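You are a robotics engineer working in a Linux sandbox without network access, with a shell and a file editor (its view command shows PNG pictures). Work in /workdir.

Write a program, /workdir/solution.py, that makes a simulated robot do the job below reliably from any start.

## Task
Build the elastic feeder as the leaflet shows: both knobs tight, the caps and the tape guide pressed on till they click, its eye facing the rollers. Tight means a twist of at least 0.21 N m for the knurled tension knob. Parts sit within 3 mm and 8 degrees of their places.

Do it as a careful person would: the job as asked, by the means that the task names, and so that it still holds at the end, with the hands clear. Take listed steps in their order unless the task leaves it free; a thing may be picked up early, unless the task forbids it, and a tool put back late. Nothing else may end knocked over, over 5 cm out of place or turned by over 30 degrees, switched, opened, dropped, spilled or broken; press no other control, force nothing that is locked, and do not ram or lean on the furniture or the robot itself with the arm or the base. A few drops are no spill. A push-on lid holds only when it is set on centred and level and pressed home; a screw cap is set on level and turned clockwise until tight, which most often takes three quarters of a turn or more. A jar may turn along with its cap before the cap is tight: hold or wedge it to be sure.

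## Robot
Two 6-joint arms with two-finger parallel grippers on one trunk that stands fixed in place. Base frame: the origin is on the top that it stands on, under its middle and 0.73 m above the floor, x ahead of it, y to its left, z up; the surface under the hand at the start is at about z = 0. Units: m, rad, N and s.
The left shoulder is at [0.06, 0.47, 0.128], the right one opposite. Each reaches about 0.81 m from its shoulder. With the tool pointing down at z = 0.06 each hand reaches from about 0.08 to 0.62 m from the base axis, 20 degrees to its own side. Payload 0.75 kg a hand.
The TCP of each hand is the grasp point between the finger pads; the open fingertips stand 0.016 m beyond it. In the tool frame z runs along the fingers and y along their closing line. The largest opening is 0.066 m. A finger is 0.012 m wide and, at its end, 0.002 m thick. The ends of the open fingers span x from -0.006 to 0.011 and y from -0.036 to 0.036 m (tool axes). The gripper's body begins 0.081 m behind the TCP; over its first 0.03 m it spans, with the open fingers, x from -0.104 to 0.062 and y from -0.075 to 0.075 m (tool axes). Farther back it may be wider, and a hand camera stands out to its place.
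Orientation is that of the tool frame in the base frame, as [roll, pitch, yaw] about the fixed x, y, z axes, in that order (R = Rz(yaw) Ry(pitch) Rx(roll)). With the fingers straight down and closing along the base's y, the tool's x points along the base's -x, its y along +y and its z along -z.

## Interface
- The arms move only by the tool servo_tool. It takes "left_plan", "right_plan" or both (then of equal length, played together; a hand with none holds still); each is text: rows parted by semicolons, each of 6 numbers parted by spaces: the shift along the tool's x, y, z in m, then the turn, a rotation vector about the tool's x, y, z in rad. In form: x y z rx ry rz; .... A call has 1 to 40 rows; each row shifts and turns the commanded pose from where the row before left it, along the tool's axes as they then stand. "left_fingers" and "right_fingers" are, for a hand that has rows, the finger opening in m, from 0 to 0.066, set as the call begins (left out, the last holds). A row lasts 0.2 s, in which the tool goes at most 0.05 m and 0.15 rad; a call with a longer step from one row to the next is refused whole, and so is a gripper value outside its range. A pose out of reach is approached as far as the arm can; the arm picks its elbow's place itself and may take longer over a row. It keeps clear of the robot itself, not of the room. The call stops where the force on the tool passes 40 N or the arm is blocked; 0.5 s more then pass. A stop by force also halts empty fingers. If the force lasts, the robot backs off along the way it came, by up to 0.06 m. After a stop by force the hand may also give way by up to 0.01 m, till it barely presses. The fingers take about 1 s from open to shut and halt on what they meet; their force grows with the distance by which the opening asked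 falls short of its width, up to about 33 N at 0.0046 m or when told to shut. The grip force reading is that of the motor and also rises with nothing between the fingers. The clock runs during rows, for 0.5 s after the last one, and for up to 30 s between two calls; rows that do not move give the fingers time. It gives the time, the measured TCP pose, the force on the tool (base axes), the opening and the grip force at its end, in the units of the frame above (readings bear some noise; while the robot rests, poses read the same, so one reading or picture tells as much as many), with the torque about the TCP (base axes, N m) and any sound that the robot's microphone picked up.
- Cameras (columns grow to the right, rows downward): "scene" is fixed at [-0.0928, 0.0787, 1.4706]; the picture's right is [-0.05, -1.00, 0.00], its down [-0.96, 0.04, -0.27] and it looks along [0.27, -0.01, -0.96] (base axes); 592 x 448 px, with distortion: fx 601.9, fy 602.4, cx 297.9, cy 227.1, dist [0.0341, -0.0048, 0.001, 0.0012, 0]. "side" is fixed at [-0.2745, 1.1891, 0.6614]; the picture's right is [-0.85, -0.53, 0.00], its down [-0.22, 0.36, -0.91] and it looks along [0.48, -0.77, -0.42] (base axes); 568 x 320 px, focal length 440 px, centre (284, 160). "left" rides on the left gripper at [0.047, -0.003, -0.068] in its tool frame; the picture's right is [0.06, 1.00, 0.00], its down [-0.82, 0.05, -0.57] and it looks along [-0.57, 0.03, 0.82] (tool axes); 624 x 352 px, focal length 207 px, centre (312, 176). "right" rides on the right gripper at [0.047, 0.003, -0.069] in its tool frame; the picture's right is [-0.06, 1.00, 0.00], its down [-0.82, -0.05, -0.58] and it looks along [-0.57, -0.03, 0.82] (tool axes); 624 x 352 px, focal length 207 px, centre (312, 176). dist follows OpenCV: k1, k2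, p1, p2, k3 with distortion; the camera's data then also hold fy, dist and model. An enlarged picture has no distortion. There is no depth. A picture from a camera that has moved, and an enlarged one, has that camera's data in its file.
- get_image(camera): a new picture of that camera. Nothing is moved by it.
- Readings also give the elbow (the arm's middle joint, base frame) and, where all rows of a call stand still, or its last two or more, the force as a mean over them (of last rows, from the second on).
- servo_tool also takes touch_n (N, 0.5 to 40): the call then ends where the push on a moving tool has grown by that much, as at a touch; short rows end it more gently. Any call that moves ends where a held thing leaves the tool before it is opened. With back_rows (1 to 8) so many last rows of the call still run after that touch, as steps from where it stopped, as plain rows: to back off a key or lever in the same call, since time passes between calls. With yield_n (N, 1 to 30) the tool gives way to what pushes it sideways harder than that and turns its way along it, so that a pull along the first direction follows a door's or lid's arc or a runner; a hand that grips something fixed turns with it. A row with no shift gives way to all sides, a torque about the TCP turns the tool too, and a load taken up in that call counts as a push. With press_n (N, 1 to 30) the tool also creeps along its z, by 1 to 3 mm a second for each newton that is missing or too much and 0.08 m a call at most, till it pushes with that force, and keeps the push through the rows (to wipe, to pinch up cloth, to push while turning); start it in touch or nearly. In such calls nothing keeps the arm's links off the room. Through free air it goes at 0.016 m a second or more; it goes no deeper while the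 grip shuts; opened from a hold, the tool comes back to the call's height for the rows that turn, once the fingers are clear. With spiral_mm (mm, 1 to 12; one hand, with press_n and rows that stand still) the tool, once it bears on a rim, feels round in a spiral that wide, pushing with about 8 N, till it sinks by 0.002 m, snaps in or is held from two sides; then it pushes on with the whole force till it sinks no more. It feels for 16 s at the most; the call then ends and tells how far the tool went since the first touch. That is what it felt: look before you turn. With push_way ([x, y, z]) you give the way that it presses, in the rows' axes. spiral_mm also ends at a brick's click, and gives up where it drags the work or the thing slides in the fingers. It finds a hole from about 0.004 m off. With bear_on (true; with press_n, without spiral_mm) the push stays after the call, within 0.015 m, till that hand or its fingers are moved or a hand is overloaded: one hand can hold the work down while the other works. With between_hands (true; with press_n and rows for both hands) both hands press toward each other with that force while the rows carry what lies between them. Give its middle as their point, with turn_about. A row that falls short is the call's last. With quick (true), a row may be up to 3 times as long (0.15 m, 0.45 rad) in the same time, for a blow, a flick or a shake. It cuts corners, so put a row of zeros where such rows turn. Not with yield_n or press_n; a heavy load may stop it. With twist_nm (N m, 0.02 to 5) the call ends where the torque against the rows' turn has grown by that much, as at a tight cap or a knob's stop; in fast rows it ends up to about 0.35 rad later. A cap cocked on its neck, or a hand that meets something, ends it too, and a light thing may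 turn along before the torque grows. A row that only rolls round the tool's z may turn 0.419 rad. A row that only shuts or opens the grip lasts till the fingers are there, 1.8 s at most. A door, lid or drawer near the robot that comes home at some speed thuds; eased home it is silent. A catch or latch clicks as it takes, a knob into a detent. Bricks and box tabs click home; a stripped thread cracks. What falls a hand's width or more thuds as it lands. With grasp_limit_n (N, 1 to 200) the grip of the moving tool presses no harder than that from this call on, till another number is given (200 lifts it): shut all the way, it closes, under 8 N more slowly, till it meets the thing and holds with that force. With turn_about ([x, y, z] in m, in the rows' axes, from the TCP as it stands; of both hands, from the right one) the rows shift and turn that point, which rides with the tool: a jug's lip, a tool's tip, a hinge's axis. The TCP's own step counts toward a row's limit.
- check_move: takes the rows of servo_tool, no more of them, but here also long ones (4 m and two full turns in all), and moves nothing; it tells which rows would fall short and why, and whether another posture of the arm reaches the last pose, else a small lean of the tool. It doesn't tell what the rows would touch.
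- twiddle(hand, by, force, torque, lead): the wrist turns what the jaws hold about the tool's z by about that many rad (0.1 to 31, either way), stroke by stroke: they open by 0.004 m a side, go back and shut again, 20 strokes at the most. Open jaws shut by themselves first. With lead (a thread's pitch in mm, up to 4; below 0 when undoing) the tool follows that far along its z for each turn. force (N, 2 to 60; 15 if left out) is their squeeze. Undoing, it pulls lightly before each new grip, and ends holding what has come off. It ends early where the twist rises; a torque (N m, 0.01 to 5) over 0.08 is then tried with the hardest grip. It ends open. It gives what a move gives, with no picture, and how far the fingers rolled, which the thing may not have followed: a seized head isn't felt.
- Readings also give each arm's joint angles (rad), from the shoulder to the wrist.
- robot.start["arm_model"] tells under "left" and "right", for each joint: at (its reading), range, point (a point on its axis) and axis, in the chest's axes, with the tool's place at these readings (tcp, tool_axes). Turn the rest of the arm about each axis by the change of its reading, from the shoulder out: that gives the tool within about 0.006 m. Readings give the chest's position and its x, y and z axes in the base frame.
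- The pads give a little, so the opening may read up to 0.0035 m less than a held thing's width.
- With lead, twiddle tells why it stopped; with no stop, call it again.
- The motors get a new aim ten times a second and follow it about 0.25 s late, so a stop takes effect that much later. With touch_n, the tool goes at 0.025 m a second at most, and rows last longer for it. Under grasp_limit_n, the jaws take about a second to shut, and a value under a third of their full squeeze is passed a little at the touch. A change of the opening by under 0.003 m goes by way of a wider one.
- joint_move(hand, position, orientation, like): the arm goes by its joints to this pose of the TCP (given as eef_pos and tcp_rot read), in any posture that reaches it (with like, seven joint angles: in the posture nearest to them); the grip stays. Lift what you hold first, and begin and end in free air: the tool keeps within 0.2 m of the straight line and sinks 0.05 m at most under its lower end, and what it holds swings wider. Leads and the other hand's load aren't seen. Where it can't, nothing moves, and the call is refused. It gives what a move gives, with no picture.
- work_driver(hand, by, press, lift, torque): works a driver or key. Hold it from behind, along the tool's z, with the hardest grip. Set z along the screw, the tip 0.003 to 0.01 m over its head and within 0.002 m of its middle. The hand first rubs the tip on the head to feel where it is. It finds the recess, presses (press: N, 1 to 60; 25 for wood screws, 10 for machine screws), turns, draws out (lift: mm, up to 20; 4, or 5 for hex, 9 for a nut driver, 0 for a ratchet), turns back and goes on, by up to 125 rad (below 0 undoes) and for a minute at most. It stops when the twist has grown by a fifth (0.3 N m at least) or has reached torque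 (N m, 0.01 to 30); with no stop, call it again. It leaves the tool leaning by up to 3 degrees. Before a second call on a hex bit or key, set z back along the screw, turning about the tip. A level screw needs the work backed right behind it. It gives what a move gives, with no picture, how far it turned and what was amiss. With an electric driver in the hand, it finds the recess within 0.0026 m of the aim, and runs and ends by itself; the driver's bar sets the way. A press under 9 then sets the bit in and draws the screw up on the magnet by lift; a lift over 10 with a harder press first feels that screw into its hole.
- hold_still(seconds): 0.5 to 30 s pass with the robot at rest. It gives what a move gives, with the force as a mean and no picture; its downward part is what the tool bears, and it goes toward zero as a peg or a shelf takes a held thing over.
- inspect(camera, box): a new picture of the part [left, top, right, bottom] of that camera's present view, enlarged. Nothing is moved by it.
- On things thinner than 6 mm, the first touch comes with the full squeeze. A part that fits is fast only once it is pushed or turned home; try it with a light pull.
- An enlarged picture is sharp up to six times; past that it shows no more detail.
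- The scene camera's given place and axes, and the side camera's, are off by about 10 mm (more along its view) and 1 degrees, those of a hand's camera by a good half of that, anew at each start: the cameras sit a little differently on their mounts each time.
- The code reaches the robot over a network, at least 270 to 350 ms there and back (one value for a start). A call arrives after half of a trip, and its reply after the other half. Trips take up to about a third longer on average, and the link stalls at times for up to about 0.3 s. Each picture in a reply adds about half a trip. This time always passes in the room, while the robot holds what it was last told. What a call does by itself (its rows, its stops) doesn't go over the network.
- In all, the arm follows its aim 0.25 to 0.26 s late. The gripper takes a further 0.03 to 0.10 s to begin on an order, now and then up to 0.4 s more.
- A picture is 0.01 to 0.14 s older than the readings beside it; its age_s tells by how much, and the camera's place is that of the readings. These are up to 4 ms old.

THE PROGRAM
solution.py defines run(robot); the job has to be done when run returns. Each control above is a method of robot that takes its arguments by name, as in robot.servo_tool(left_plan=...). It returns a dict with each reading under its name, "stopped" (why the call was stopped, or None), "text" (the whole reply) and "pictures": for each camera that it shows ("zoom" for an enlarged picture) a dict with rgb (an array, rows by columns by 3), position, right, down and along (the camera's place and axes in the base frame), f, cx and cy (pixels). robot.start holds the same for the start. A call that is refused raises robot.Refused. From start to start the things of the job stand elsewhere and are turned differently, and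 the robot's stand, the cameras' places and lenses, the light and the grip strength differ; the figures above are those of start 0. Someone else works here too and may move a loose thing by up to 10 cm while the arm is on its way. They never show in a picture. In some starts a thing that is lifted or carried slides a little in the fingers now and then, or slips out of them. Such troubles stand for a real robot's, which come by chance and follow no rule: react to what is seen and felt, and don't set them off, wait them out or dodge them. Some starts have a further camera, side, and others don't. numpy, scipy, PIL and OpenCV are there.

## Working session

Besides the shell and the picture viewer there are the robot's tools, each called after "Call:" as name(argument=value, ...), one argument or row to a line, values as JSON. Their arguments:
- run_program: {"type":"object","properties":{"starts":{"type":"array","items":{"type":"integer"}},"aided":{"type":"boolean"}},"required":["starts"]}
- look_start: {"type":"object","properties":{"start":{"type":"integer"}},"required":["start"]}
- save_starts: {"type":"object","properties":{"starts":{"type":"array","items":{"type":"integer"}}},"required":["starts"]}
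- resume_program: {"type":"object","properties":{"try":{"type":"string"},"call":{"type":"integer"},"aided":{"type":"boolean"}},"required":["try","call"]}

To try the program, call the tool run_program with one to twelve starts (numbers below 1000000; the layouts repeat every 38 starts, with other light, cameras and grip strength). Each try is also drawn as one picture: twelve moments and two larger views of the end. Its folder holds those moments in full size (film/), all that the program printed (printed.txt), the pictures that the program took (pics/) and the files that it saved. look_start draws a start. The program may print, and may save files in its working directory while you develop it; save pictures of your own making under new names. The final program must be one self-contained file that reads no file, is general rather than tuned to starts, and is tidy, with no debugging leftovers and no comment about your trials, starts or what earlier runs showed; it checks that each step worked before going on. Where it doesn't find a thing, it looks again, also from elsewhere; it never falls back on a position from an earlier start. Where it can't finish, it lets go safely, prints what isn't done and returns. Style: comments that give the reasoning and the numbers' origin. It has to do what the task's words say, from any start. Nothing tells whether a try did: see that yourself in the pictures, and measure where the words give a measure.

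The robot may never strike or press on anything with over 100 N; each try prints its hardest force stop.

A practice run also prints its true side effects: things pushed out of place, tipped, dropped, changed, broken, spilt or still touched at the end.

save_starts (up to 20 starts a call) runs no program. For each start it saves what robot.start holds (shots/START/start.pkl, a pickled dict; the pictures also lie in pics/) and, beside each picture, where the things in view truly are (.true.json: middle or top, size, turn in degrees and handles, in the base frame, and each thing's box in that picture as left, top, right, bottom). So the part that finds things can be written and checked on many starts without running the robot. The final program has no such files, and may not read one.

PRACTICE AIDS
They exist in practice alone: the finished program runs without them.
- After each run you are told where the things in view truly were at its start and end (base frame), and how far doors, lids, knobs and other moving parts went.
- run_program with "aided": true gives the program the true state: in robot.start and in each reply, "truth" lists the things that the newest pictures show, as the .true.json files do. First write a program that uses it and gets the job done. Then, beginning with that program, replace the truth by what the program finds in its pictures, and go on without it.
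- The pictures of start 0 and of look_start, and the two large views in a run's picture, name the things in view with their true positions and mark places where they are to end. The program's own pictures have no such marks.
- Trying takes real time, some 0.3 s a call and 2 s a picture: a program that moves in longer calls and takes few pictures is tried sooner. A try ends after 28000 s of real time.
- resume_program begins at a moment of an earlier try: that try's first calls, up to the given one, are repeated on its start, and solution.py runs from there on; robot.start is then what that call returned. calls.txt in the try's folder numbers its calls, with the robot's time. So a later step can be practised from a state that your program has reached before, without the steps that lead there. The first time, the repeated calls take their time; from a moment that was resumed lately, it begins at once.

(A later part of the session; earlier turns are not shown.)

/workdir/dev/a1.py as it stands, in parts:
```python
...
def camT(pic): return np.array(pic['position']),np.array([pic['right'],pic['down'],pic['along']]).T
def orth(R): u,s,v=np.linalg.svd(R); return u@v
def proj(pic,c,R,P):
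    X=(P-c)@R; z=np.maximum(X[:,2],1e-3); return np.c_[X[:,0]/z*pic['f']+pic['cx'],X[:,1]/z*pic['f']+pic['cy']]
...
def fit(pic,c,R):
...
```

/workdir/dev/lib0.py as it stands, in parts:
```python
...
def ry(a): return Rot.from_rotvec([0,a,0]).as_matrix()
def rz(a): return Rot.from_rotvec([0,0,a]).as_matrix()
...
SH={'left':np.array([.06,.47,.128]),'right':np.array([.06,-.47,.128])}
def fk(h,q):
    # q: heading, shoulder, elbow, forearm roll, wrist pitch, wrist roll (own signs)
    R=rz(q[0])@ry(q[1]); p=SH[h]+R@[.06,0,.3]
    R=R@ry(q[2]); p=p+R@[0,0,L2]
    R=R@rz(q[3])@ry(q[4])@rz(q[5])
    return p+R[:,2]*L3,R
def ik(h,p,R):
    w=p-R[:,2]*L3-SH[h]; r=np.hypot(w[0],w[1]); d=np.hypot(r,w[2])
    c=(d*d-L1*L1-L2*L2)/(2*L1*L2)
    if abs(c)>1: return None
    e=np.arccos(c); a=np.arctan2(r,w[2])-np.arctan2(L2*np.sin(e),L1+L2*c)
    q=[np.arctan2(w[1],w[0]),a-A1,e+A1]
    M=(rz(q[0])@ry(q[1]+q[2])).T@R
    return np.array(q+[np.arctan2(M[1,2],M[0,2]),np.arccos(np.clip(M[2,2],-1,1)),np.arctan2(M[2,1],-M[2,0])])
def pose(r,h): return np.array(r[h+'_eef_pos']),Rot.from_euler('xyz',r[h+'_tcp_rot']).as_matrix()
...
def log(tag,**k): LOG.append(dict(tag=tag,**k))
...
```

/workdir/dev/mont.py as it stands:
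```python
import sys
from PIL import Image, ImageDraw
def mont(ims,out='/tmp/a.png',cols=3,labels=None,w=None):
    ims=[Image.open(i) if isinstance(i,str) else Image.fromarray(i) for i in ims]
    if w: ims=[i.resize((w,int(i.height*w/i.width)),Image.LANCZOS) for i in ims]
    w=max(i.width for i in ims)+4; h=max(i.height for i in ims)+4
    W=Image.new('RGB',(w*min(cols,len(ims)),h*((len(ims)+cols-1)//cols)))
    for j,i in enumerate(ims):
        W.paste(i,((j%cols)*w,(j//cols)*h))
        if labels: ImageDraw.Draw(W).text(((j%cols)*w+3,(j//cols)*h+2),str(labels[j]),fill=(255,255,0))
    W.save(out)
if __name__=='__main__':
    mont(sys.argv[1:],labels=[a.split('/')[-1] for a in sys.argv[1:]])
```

```bash
cd /workdir; python3 dev/a1.py .008 .5 >/dev/null; cat > dev/a2.py <<'EOF'
import sys; sys.path.insert(0,'dev')
from lib0 import *
from scipy.optimize import least_squares
O=pickle.load(open('/tmp/a1.pkl','rb'))
def frames(h,q):
    R=rz(q[0]); ax=[np.array([0,0,1.]),R[:,1]]; pt=[SH[h],SH[h]]
    R=R@ry(q[1]); p=SH[h]+R@[.06,0,.3]; ax.append(R[:,1]); pt.append(p)
    R=R@ry(q[2]); w=p+R@[0,0,L2]; ax.append(R[:,2]); pt.append(w)
    R=R@rz(q[3]); ax.append(R[:,1]); pt.append(w); R=R@ry(q[4]); ax.append(R[:,2]); pt.append(w)
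    return ax,pt,p,w,R@rz(q[5])
def grav(h,q):
    ax,pt,e,w,R=frames(h,q)
    ms=[(.8,(SH[h]+e)/2,1),(.6,(e+w)/2,2),(.9,w+R@[-.01,0,.08],5)]
    return np.array([sum(ax[j]@np.cross(p-pt[j],[0,0,-9.81*m]) for m,p,l in ms if l>=j) for j in range(6)])
for s in(0,1,8):
  for h in('left','right'):
    V=[o for o in O if o['s']==s and o['h']==h]
    for o in V:
        p,R=pose(o['r'],h); o['q']=ik(h,p,R); o['m']=(R.T@(o['c']-p),R.T@o['R']); o['g']=grav(h,o['q']); o['dq']=o['q']-ik(h,*o['cmd'])
    mp=np.mean([o['m'][0] for o in V],0); mR=V[0]['m'][1]
    def model(x,o):
        q=o['q']+x[:6]+np.r_[0,x[12]*o['g'][1],x[13]*o['g'][2],0,0,0]
        p,R=fk(h,q); Rm=mR@Rot.from_rotvec(x[9:12]).as_matrix()
        c=p+R@(mp+x[6:9]); R=R@Rm
        Rb=rz(x[16]); return Rb@(c-[.3,0,0])+[.3+x[14],x[15],0],Rb@R
    def res(x,raw=False):
        out=[]
        for o in V:
            c,R=model(x,o); e=np.r_[o['Rb'].T@(o['c2']-c),o['Rb'].T@Rot.from_matrix(o['R2']@R.T).as_rotvec()]
            if raw: out.append(np.r_[(o['c2']-c)*1e3,np.degrees(Rot.from_matrix(o['R2']@R.T).as_rotvec())])
            else: out.append(np.linalg.solve(np.linalg.cholesky(o['cov']+np.diag([.0005**2]*3+[.002**2]*3)),e))
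        return np.array(out) if raw else np.r_[np.ravel(out),x[:6]/.05,x[6:9]/.005,x[9:12]/.01,x[12:14]/.02,x[14:16]/.0004,x[16]/.005]
    f=least_squares(res,np.zeros(17),x_scale=.01); x=f.x
    print(s,h,'off deg',np.degrees(x[:6]).round(2),'mount',(x[6:9]*1e3).round(1),np.degrees(x[9:12]).round(2),'flex',x[12:14],'base',(x[14:17]*1e3).round(1))
    r=res(x,True); print('    rms',r.std(0).round(2), 'mp',mp)
    if s==0 and h=='left':
        for o,e in zip(V,r): print(e.round(2),o['q'].round(2),(o['dq']*1e3).round(0))
EOF
python3 dev/a2.py
```

```text
0 left off deg [ 0.04  1.3  -0.71  1.17  1.8   0.43] mount [-7.7 -3.3 14.4] [0.35 0.17 0.19] flex [-0.0012  0.0011] base [ 0.2 -0.2 -9.4]
    rms [1.26 0.97 0.7  0.16 0.25 0.06] mp [ 0.0472 -0.003  -0.0685]
[ 1.93  1.09  0.44 -0.28  0.44  0.06] [-0.91  0.15  1.68 -0.05  1.29 -1.4 ] [ 3. 38.  1.  1.  2.  2.]
[ 0.54  0.54  0.38  0.01  0.22 -0.05] [-1.03  0.74  0.57  0.05  1.86  1.5 ] [ 2. 10.  6.  0. -0. -4.]
[-0.19  0.03 -0.46  0.02 -0.03 -0.04] [-1.04  0.23  1.51 -0.    1.42  0.16] [ 1. 42. -2.  5.  7.  4.]
[ 0.18  1.47  0.21 -0.23  0.04  0.  ] [-0.9   0.46  1.04  0.    1.67  0.71] [-5.  5. 10.  2. -0. -5.]
[-2.07  0.43 -0.85 -0.02 -0.32 -0.07] [-1.11  0.35  1.2  -0.06  1.68 -0.33] [ 2. 44. -6.  4.  5.  7.]
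[ 1.31  0.15 -0.89 -0.    0.03  0.04] [-1.12  0.52  1.12  0.11  1.53 -0.5 ] [ 2.  3. 13. -5.  5.  3.]
[-1.    0.52 -0.68 -0.04 -0.2   0.06] [-1.05  0.16  1.55  0.    1.43 -0.04] [-5. 37.  3.  3. -2. -5.]
[ 0.57  0.72  0.58 -0.11  0.12 -0.01] [-0.92  0.46  0.97 -0.07  1.76  1.  ] [-3.  8.  9.  0.  1. -5.]
[-0.31 -1.68  1.16  0.39  0.25  0.07] [-1.12  0.19  1.39  0.06  1.68 -1.22] [ 2. 39. -3. -2. -3.  4.]
[-3.16  2.94 -1.59 -0.43 -0.55 -0.16] [-1.18  0.22  1.36  0.02  1.56 -1.09] [ 3.  5. 10. -1.  8. -1.]
[ 0.82 -0.72  0.83  0.08  0.24 -0.07] [-0.93  0.35  1.09 -0.06  1.8   1.13] [-5.  6.  9.  4. -2. -3.]
[ 0.63  0.43 -0.33 -0.1   0.07  0.02] [-1.1   0.34  1.42  0.09  1.32 -0.61] [ 3.  8.  1. -5.  1.  6.]
[ 2.09 -0.55  0.34 -0.03  0.36  0.15] [-1.    0.5   1.1   0.15  1.61 -0.91] [-3.  6.  9. -2.  1.  5.]
[-1.58  0.22 -1.33  0.02 -0.36 -0.04] [-1.1   0.2   1.6  -0.02  1.42  0.41] [ 2. 37.  0.  2.  0. -3.]
[ 0.33  0.   -0.05 -0.04 -0.03 -0.05] [-1.1   0.45  1.26 -0.19  1.39  0.86] [-0.  8.  5.  2.  2. -0.]
[ 0.14 -0.26 -0.38  0.05 -0.04  0.09] [-1.    0.24  1.5   0.09  1.33 -0.19] [-3. 38.  1. -2. -3.  2.]
[ 0.07 -0.79 -0.2   0.1  -0.1  -0.  ] [-1.2   0.69  0.81  0.06  1.69  0.76] [ 3. 10.  6. -0.  1.  1.]
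[-1.06 -0.27 -0.82  0.07 -0.24  0.05] [-1.21  0.63  0.87  0.04  1.77 -0.54] [-1. 51. -4.  0. -2.  0.]
[ 1.53 -1.54  0.88  0.2   0.36 -0.03] [-0.84  0.41  1.26 -0.22  1.5   0.26] [-3. 44.  2.  2.  1. -3.]
[ 0.58 -0.76 -0.07  0.08  0.04 -0.04] [-1.2   0.64  0.82  0.05  1.72  0.58] [ 2. 11.  2. -1.  4. -6.]
[-1.25  0.68 -0.14 -0.17 -0.23 -0.  ] [-0.94  0.32  1.25  0.04  1.56 -0.32] [-1. 39.  7. -4. -1.  6.]
[ 1.31  0.28  0.62  0.03  0.29 -0.05] [-1.    0.57  0.94 -0.04  1.71  0.34] [  3.  -2.  25.  -1. -12.  -5.]
[ 1.21 -1.13  0.6   0.1   0.21 -0.01] [-0.88  0.47  1.15 -0.    1.58 -0.45] [-1. 42.  5. -2. -4.  3.]
[-0.06 -0.31  0.29 -0.02 -0.06 -0.06] [-1.    0.59  0.75  0.11  1.88 -0.43] [ 5.  1. 18. -3. -7. -1.]
0 right off deg [ 1.08  2.37 -0.74 -4.73  1.4  -2.18] mount [4.4 0.9 1. ] [-0.37 -0.08 -0.17] flex [-0.0019 -0.0003] base [0.5 0.9 4.6]
    rms [1.25 1.21 1.42 0.17 0.32 0.08] mp [ 0.047   0.0028 -0.0679]
1 left off deg [-0.34  0.05 -0.07 -0.4  -1.5  -1.5 ] mount [-1.4 -5.2  6. ] [-0.04  0.09  0.06] flex [-0.0003  0.0015] base [-0.7  1.1  8.8]
    rms [1.27 0.78 0.57 0.13 0.23 0.07] mp [ 0.0471 -0.0025 -0.0687]
1 right off deg [-2.76 12.14 43.29  3.24  0.03  0.1 ] mount [ 21.1   6.3 -31.9] [-5.96 -1.23 -0.91] flex [-0.0151 -0.2161] base [ 0.1  0.2 -4.2]
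    rms [15.02 13.44 41.03  5.58 11.47  1.74] mp [ 0.0472  0.0029 -0.0676]
8 left off deg [ 2.46 -1.33  1.5  -7.65 -1.43 -1.35] mount [ 6.3 -5.8 -2.5] [ 0.24 -0.05 -0.03] flex [ 0.0005 -0.0023] base [-1.1  2.1 -0.3]
    rms [2.25 1.17 1.25 0.14 0.4  0.08] mp [ 0.0473 -0.0029 -0.0686]
8 right off deg [ 0.6   0.69 -0.48 -0.92 -0.97  2.31] mount [-2.6  2.9 -1.6] [-0.68  0.02  0.08] flex [-0.0007  0.0016] base [-0.7 -1.2 -5.5]
    rms [1.38 1.33 1.9  0.26 0.43 0.14] mp [ 0.0471  0.0028 -0.0679]
```

```bash
cd /workdir; cat > dev/a3.py <<'EOF'
exec(open('dev/a2.py').read().split('for s in(0,1,8)')[0])
for s in(0,1,8):
  for h in('left','right'):
    V=[o for o in O if o['s']==s and o['h']==h]
    prev=None
    for o in V:
        p,R=pose(o['r'],h); o['q']=ik(h,p,R); o['m']=(R.T@(o['c']-p),R.T@o['R']); o['g']=grav(h,o['q']); o['dq']=o['q']-ik(h,*o['cmd'])
        o['mv']=np.zeros(6) if prev is None else o['q']-prev; prev=o['q']
    V=[o for o in V if np.linalg.norm(o['c2']-o['c'])<.05 and o['sd'][:3].max()<.002]
    mp=np.mean([o['m'][0] for o in V],0); mR=V[0]['m'][1]
    def model(x,o,dq):
        q=o['q']+x[:6]+dq
        p,R=fk(h,q); Rm=mR@Rot.from_rotvec(x[9:12]).as_matrix()
        c=p+R@(mp+x[6:9]); R=R@Rm
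        Rb=rz(x[14]); return Rb@(c-[.3,0,0])+[.3+x[12],x[13],0],Rb@R
    SD=np.array([.001,.001,.001,.004,.004,.002])
    def res(x):
        out=[]
        for i,o in enumerate(V):
            dq=x[15+6*i:21+6*i]
            c,R=model(x,o,dq); e=np.r_[o['Rb'].T@(o['c2']-c),o['Rb'].T@Rot.from_matrix(o['R2']@R.T).as_rotvec()]
            out.append(np.r_[np.linalg.solve(np.linalg.cholesky(o['cov']+np.diag([.0001**2]*3+[.0003**2]*3)),e),dq/SD])
        return np.r_[np.ravel(out),x[:6]/.05,x[6:9]/.008,x[9:12]/.01,x[12:14]/.0004,x[14]/.005]
    f=least_squares(res,np.zeros(15+6*len(V)),x_scale=.01,max_nfev=6); x=f.x
    D=np.degrees(x[15:].reshape(-1,6))
    print(s,h,len(V),'off deg',np.degrees(x[:6]).round(2),'mount',(x[6:9]*1e3).round(1),np.degrees(x[9:12]).round(2),'sd',D.std(0).round(2))
    if (s,h) in((0,'left'),(8,'right')):
        for j in (4,3):
          print(' joint',j,' dq, grav, move, resid')
          for i in np.argsort(D[:,j]): o=V[i]; print('   %6.1f %6.3f %6.2f  %5.2f'%(o['dq'][j]*1e3,o['g'][j],o['mv'][j],D[i,j]),end=' |' )
          print()
EOF
time python3 dev/a3.py
```

```text
0 left 24 off deg [-0.04  0.73 -0.41  1.16  1.79  0.1 ] mount [-7.8 -3.2 14.8] [0.42 0.21 0.17] sd [0.1  0.05 0.06 0.09 0.1  0.1 ]
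 joint 4  dq, grav, move, resid
      5.0  0.063  -0.15  -0.15 |      2.4  0.084  -0.03  -0.13 |      4.5  0.048   0.22  -0.12 |      0.7  0.025   0.36  -0.11 |      0.6  0.123  -0.48  -0.09 |     -2.3 -0.019   0.08  -0.09 |      0.4  0.020  -0.19  -0.06 |      2.4  0.032   0.00  -0.05 |      5.3  0.029   0.00  -0.05 |      7.8  0.047  -0.13  -0.05 |      7.1  0.070  -0.44  -0.03 |      1.2  0.010   0.29  -0.02 |     -3.3  0.135  -0.06  -0.00 |     -6.7  0.026   0.31  -0.00 |     -1.8  0.090  -0.09   0.02 |     -3.5  0.041  -0.13   0.02 |     -0.7  0.097  -0.16   0.04 |     -0.3  0.040   0.25   0.06 |      0.9  0.067  -0.28   0.10 |      1.5  0.016   0.32   0.11 |    -11.6  0.026   0.15   0.11 |     -1.8 -0.028   0.24   0.13 |     -3.0 -0.054  -0.07   0.15 |     -0.3 -0.009   0.57   0.22 |
 joint 3  dq, grav, move, resid
      2.4  0.057   0.00  -0.16 |      1.2 -0.053   0.00  -0.11 |      0.0  0.055   0.09  -0.11 |      0.3  0.119  -0.07  -0.10 |      4.2  0.120  -0.08  -0.08 |     -2.1 -0.177   0.07  -0.08 |     -1.5 -0.122   0.12  -0.08 |     -0.8  0.055  -0.08  -0.07 |     -4.0 -0.060  -0.00  -0.06 |      5.0  0.015  -0.05  -0.03 |     -4.9 -0.106   0.15  -0.03 |      3.2 -0.005  -0.11  -0.00 |     -2.7 -0.109   0.11   0.03 |     -2.4 -0.038   0.03   0.03 |      2.2  0.045  -0.17   0.04 |     -2.3 -0.076   0.28   0.04 |      2.2  0.171  -0.26   0.05 |      1.9  0.194  -0.18   0.05 |     -0.6  0.015   0.26   0.07 |      3.8  0.016  -0.06   0.08 |     -4.6 -0.117   0.17   0.09 |     -0.4  0.020  -0.03   0.11 |      0.4 -0.076  -0.01   0.14 |     -0.9 -0.096  -0.03   0.19 |
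0 right 24 off deg [ 1.09  1.52 -0.68 -4.72  1.37 -2.01] mount [4.6 0.8 0.7] [-0.34 -0.06 -0.14] sd [0.1  0.05 0.04 0.09 0.07 0.1 ]
1 left 24 off deg [-0.35 -0.01  0.36 -0.33 -1.69 -1.33] mount [-1.7 -5.1  5.3] [0.02 0.06 0.01] sd [0.11 0.05 0.04 0.1  0.09 0.15]
1 right 23 off deg [ 0.58  0.98 -0.98 -2.16  1.18  3.95] mount [ 0.4 -2.5  2.8] [-0.49  0.26  0.39] sd [0.1  0.05 0.04 0.12 0.09 0.09]
8 left 24 off deg [ 2.47 -0.95  0.83 -7.6  -1.49 -1.24] mount [ 5.8 -5.8 -3.2] [ 0.34 -0.07 -0.08] sd [0.15 0.05 0.04 0.13 0.06 0.15]
8 right 22 off deg [ 0.61  0.59 -0.33 -0.89 -0.96  2.41] mount [-2.6  2.8 -2.4] [-0.72 -0.02  0.09] sd [0.11 0.05 0.03 0.13 0.11 0.14]
 joint 4  dq, grav, move, resid
      0.0 -0.048  -0.03  -0.22 |     -4.9  0.098  -0.14  -0.18 |     -0.5  0.083  -0.06  -0.16 |      6.7  0.114  -0.47  -0.15 |    -11.1  0.061   0.10  -0.09 |      2.9  0.086  -0.33  -0.07 |      0.2  0.026   0.07  -0.06 |      6.3  0.057  -0.07  -0.06 |      1.9  0.080  -0.03  -0.05 |     -3.4  0.028   0.35  -0.03 |     -1.2  0.009  -0.10   0.03 |     -7.7  0.076   0.13   0.04 |    -10.8 -0.070   0.00   0.05 |    -12.8  0.096  -0.08   0.05 |     -4.9  0.099   0.33   0.06 |      5.3 -0.003   0.00   0.07 |      4.7 -0.061  -0.06   0.08 |     -9.4  0.022  -0.10   0.09 |     -8.6  0.037   0.51   0.11 |      3.9  0.148  -0.18   0.11 |     -4.4  0.036   0.00   0.11 |      0.6  0.172  -0.19   0.25 |
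 joint 3  dq, grav, move, resid
      6.4  0.164  -0.17  -0.28 |      3.1  0.045   0.02  -0.28 |      7.2  0.129  -0.06  -0.23 |      3.7  0.197   0.03  -0.10 |      2.8 -0.044  -0.04  -0.09 |      7.8 -0.050  -0.07  -0.05 |      2.1 -0.006   0.04  -0.03 |      2.1 -0.033  -0.12  -0.02 |      2.6 -0.028  -0.03  -0.01 |     -0.7 -0.090   0.29  -0.00 |      3.0 -0.058  -0.04  -0.00 |      6.1  0.178  -0.08   0.01 |     -1.5 -0.153  -0.07   0.03 |     -0.6 -0.037  -0.05   0.04 |     -3.5 -0.063   0.19   0.06 |      1.0  0.165   0.00   0.07 |      3.0  0.015  -0.25   0.08 |     -6.7  0.124   0.04   0.11 |      3.8  0.227  -0.19   0.12 |      3.3  0.004   0.13   0.17 |     -0.4  0.043   0.26   0.19 |     -0.3 -0.081   0.14   0.21 |
real	0m56.080s
user	0m56.064s
sys	0m0.202s
```

```bash
cd /workdir; cat > dev/a4.py <<'EOF'
import sys; sys.path.insert(0,'dev'); sys.argv=sys.argv[:1]
from a1 import *
V=[]
for s in(0,1,8):
    L=pickle.load(open(f'runs/004_start{s}/log.pkl','rb'))
    b=[t for t in L[0]['r']['truth'] if t['name']=='feeder base'][0]
    Rb=rz(np.radians(b['yaw'])); pb=np.array(b['centre'][:2]+[0])
    for e in L:
        if e['tag']!='view': continue
        pic=e['pic']; c,R=camT(pic); R=orth(R)
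        f=fit(pic,Rb.T@(c-pb),Rb.T@R)
        if f is None or np.sqrt(np.diag(f[3]))[:3].max()>.0006: continue
        V.append((pic,f[0],f[1]))
pickle.dump(V,open('/tmp/views.pkl','wb')); print(len(V))
EOF
python3 dev/a4.py; cat > dev/a5.py <<'EOF'
import sys; sys.path.insert(0,'dev'); sys.argv=sys.argv[:1]
from a1 import *
V=pickle.load(open('/tmp/views.pkl','rb'))
def slab(P,sel=lambda c:True):
    S=[]
    for pic,c,R in V:
        if not sel(c): continue
        u=proj(pic,c,R,P.reshape(-1,3)).reshape(P.shape[:2]+(2,)).astype(np.float32)-.5
        im=cv2.remap(pic['rgb'],u[...,0],u[...,1],cv2.INTER_CUBIC).astype(np.float32)
        bad=(u[...,0]<0)|(u[...,0]>623)|(u[...,1]<0)|(u[...,1]>351)|(im.max(2)<40)
        im[bad]=np.nan; S.append(im.astype(np.float16))
    return np.nan_to_num(np.nanmean(np.array(S),0,dtype=np.float32)).clip(0,255).astype(np.uint8)
k=5000
x=np.arange(-.15,.15,1/k); y=np.arange(.075,-.075,-1/k); X,Y=np.meshgrid(x,y)
a=slab(np.dstack([X,Y,X*0+.008]))
z=np.arange(.115,0,-1/k); X,Z=np.meshgrid(x,z)
b=slab(np.dstack([X,X*0+.0,Z]),lambda c:abs(c[1])>.05)
def grid(im,xs,ys):
    im=im.copy()
    for i,v in enumerate(xs):
        if round(v*k)%50==0: cv2.line(im,(i,0),(i,8),(255,0,0)); cv2.putText(im,str(round(v*1e3)),(i-12,20),0,.35,(255,255,0))
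    for i,v in enumerate(ys):
        if round(v*k)%50==0: cv2.line(im,(0,i),(8,i),(255,0,0)); cv2.putText(im,str(round(v*1e3)),(10,i+3),0,.35,(255,255,0))
    return im
mont([grid(a,x,y),grid(b,x,z)],cols=1)
EOF
python3 dev/a5.py 2>&1 | tail -3
```

```text
104
```

View /tmp/a.png

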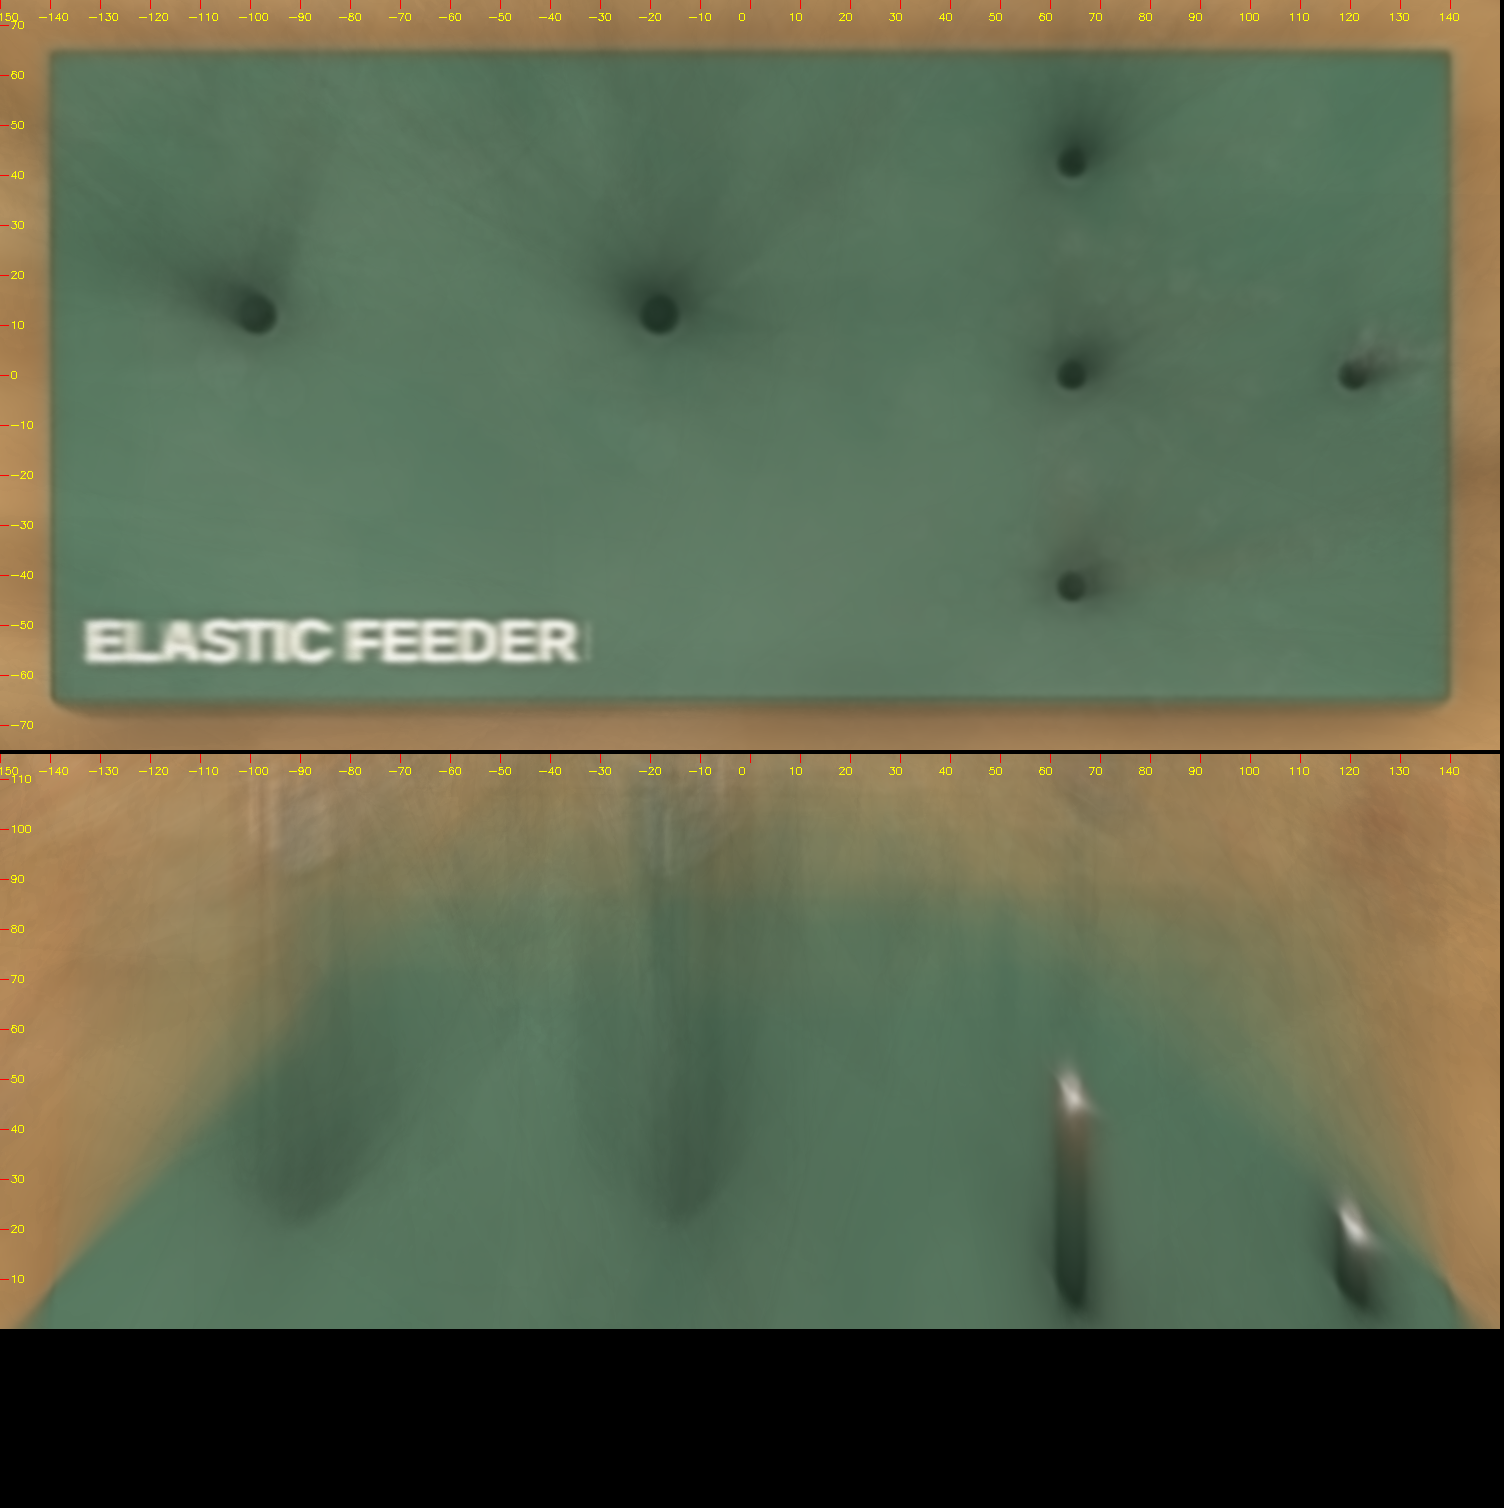

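```bash
cd /workdir; cat > dev/a6.py <<'EOF'
exec(open('dev/a2.py').read().split('for s in(0,1,8)')[0])
D=[];T=[];G=[];M=[];Q=[]
prev={}
for o in O:
    h=o['h'];p,R=pose(o['r'],h); q=ik(h,p,R); qc=ik(h,*o['cmd']); ax,pt,e,w,_=frames(h,q)
    F=np.array(o['r'].get(h+'_mean force',o['r'][h+'_force'])); Tq=np.array(o['r'][h+'_torque'])
    tau=[ax[j]@(np.cross(p-pt[j],F)+Tq) for j in range(6)]
    k=(o['s'],h)
    if k in prev: D.append(q-qc);T.append(tau);G.append(grav(h,q));M.append(q-prev[k]);Q.append(q)
    prev[k]=q
D,T,G,M,Q=map(np.array,(D,T,G,M,Q))
for j in range(6):
    A=np.c_[D[:,j],np.ones(len(D)),G[:,j]]
    c=np.linalg.lstsq(A,T[:,j],rcond=None)[0]
    print(j,'tau=',c,'res',(A@c-T[:,j]).std().round(3),'sd',T[:,j].std().round(3))
    for sg in(1,-1):
        m=M[:,j]*sg>.08
        c=np.polyfit(G[m,j],D[m,j],1) if j in(1,2,4) else [0,D[m,j].mean()]
        print('    dir',sg,m.sum(),'mean',D[m,j].mean().round(4),'sd',D[m,j].std().round(4),'vs grav',np.round(c,4),'res',(D[m,j]-np.polyval(c,G[m,j])).std().round(4),'G',G[m,j].mean().round(2))
EOF
python3 dev/a6.py
```

```text
0 tau= [11.1684  0.004   0.    ] res 0.126 sd 0.13
    dir 1 37 mean -0.0021 sd 0.0015 vs grav [ 0.     -0.0021] res 0.0015 G 0.0
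    dir -1 39 mean 0.0027 sd 0.0015 vs grav [0.     0.0027] res 0.0015 G 0.0
1 tau= [-14.4668  -0.0727   0.0836] res 0.283 sd 0.405
    dir 1 56 mean 0.0057 sd 0.0048 vs grav [ 0.0017 -0.0064] res 0.0046 G 7.28
    dir -1 51 mean 0.0407 sd 0.0061 vs grav [0.0057 0.0053] res 0.0029 G 6.2
2 tau= [98.688   4.9104 -1.5331] res 0.808 sd 1.217
    dir 1 62 mean 0.0005 sd 0.0059 vs grav [ 0.005  -0.0174] res 0.0059 G 3.55
    dir -1 55 mean 0.0126 sd 0.0077 vs grav [ 0.0101 -0.023 ] res 0.0077 G 3.53
3 tau= [ 1.6307 -0.0004 -0.0194] res 0.05 sd 0.05
    dir 1 37 mean -0.0017 sd 0.0023 vs grav [ 0.     -0.0017] res 0.0023 G -0.06
    dir -1 34 mean 0.0026 sd 0.0027 vs grav [0.     0.0026] res 0.0027 G 0.1
4 tau= [-41.3069   0.0364   0.6083] res 0.864 sd 0.888
    dir 1 48 mean -0.0025 sd 0.0055 vs grav [-0.0106 -0.0022] res 0.0054 G 0.03
    dir -1 53 mean 0.0011 sd 0.0042 vs grav [0.0094 0.0004] res 0.0042 G 0.07
5 tau= [0.9197 0.     0.0849] res 0.02 sd 0.021
    dir 1 74 mean -0.0039 sd 0.0032 vs grav [ 0.     -0.0039] res 0.0032 G -0.0
    dir -1 59 mean 0.0034 sd 0.003 vs grav [0.     0.0034] res 0.003 G 0.0
```

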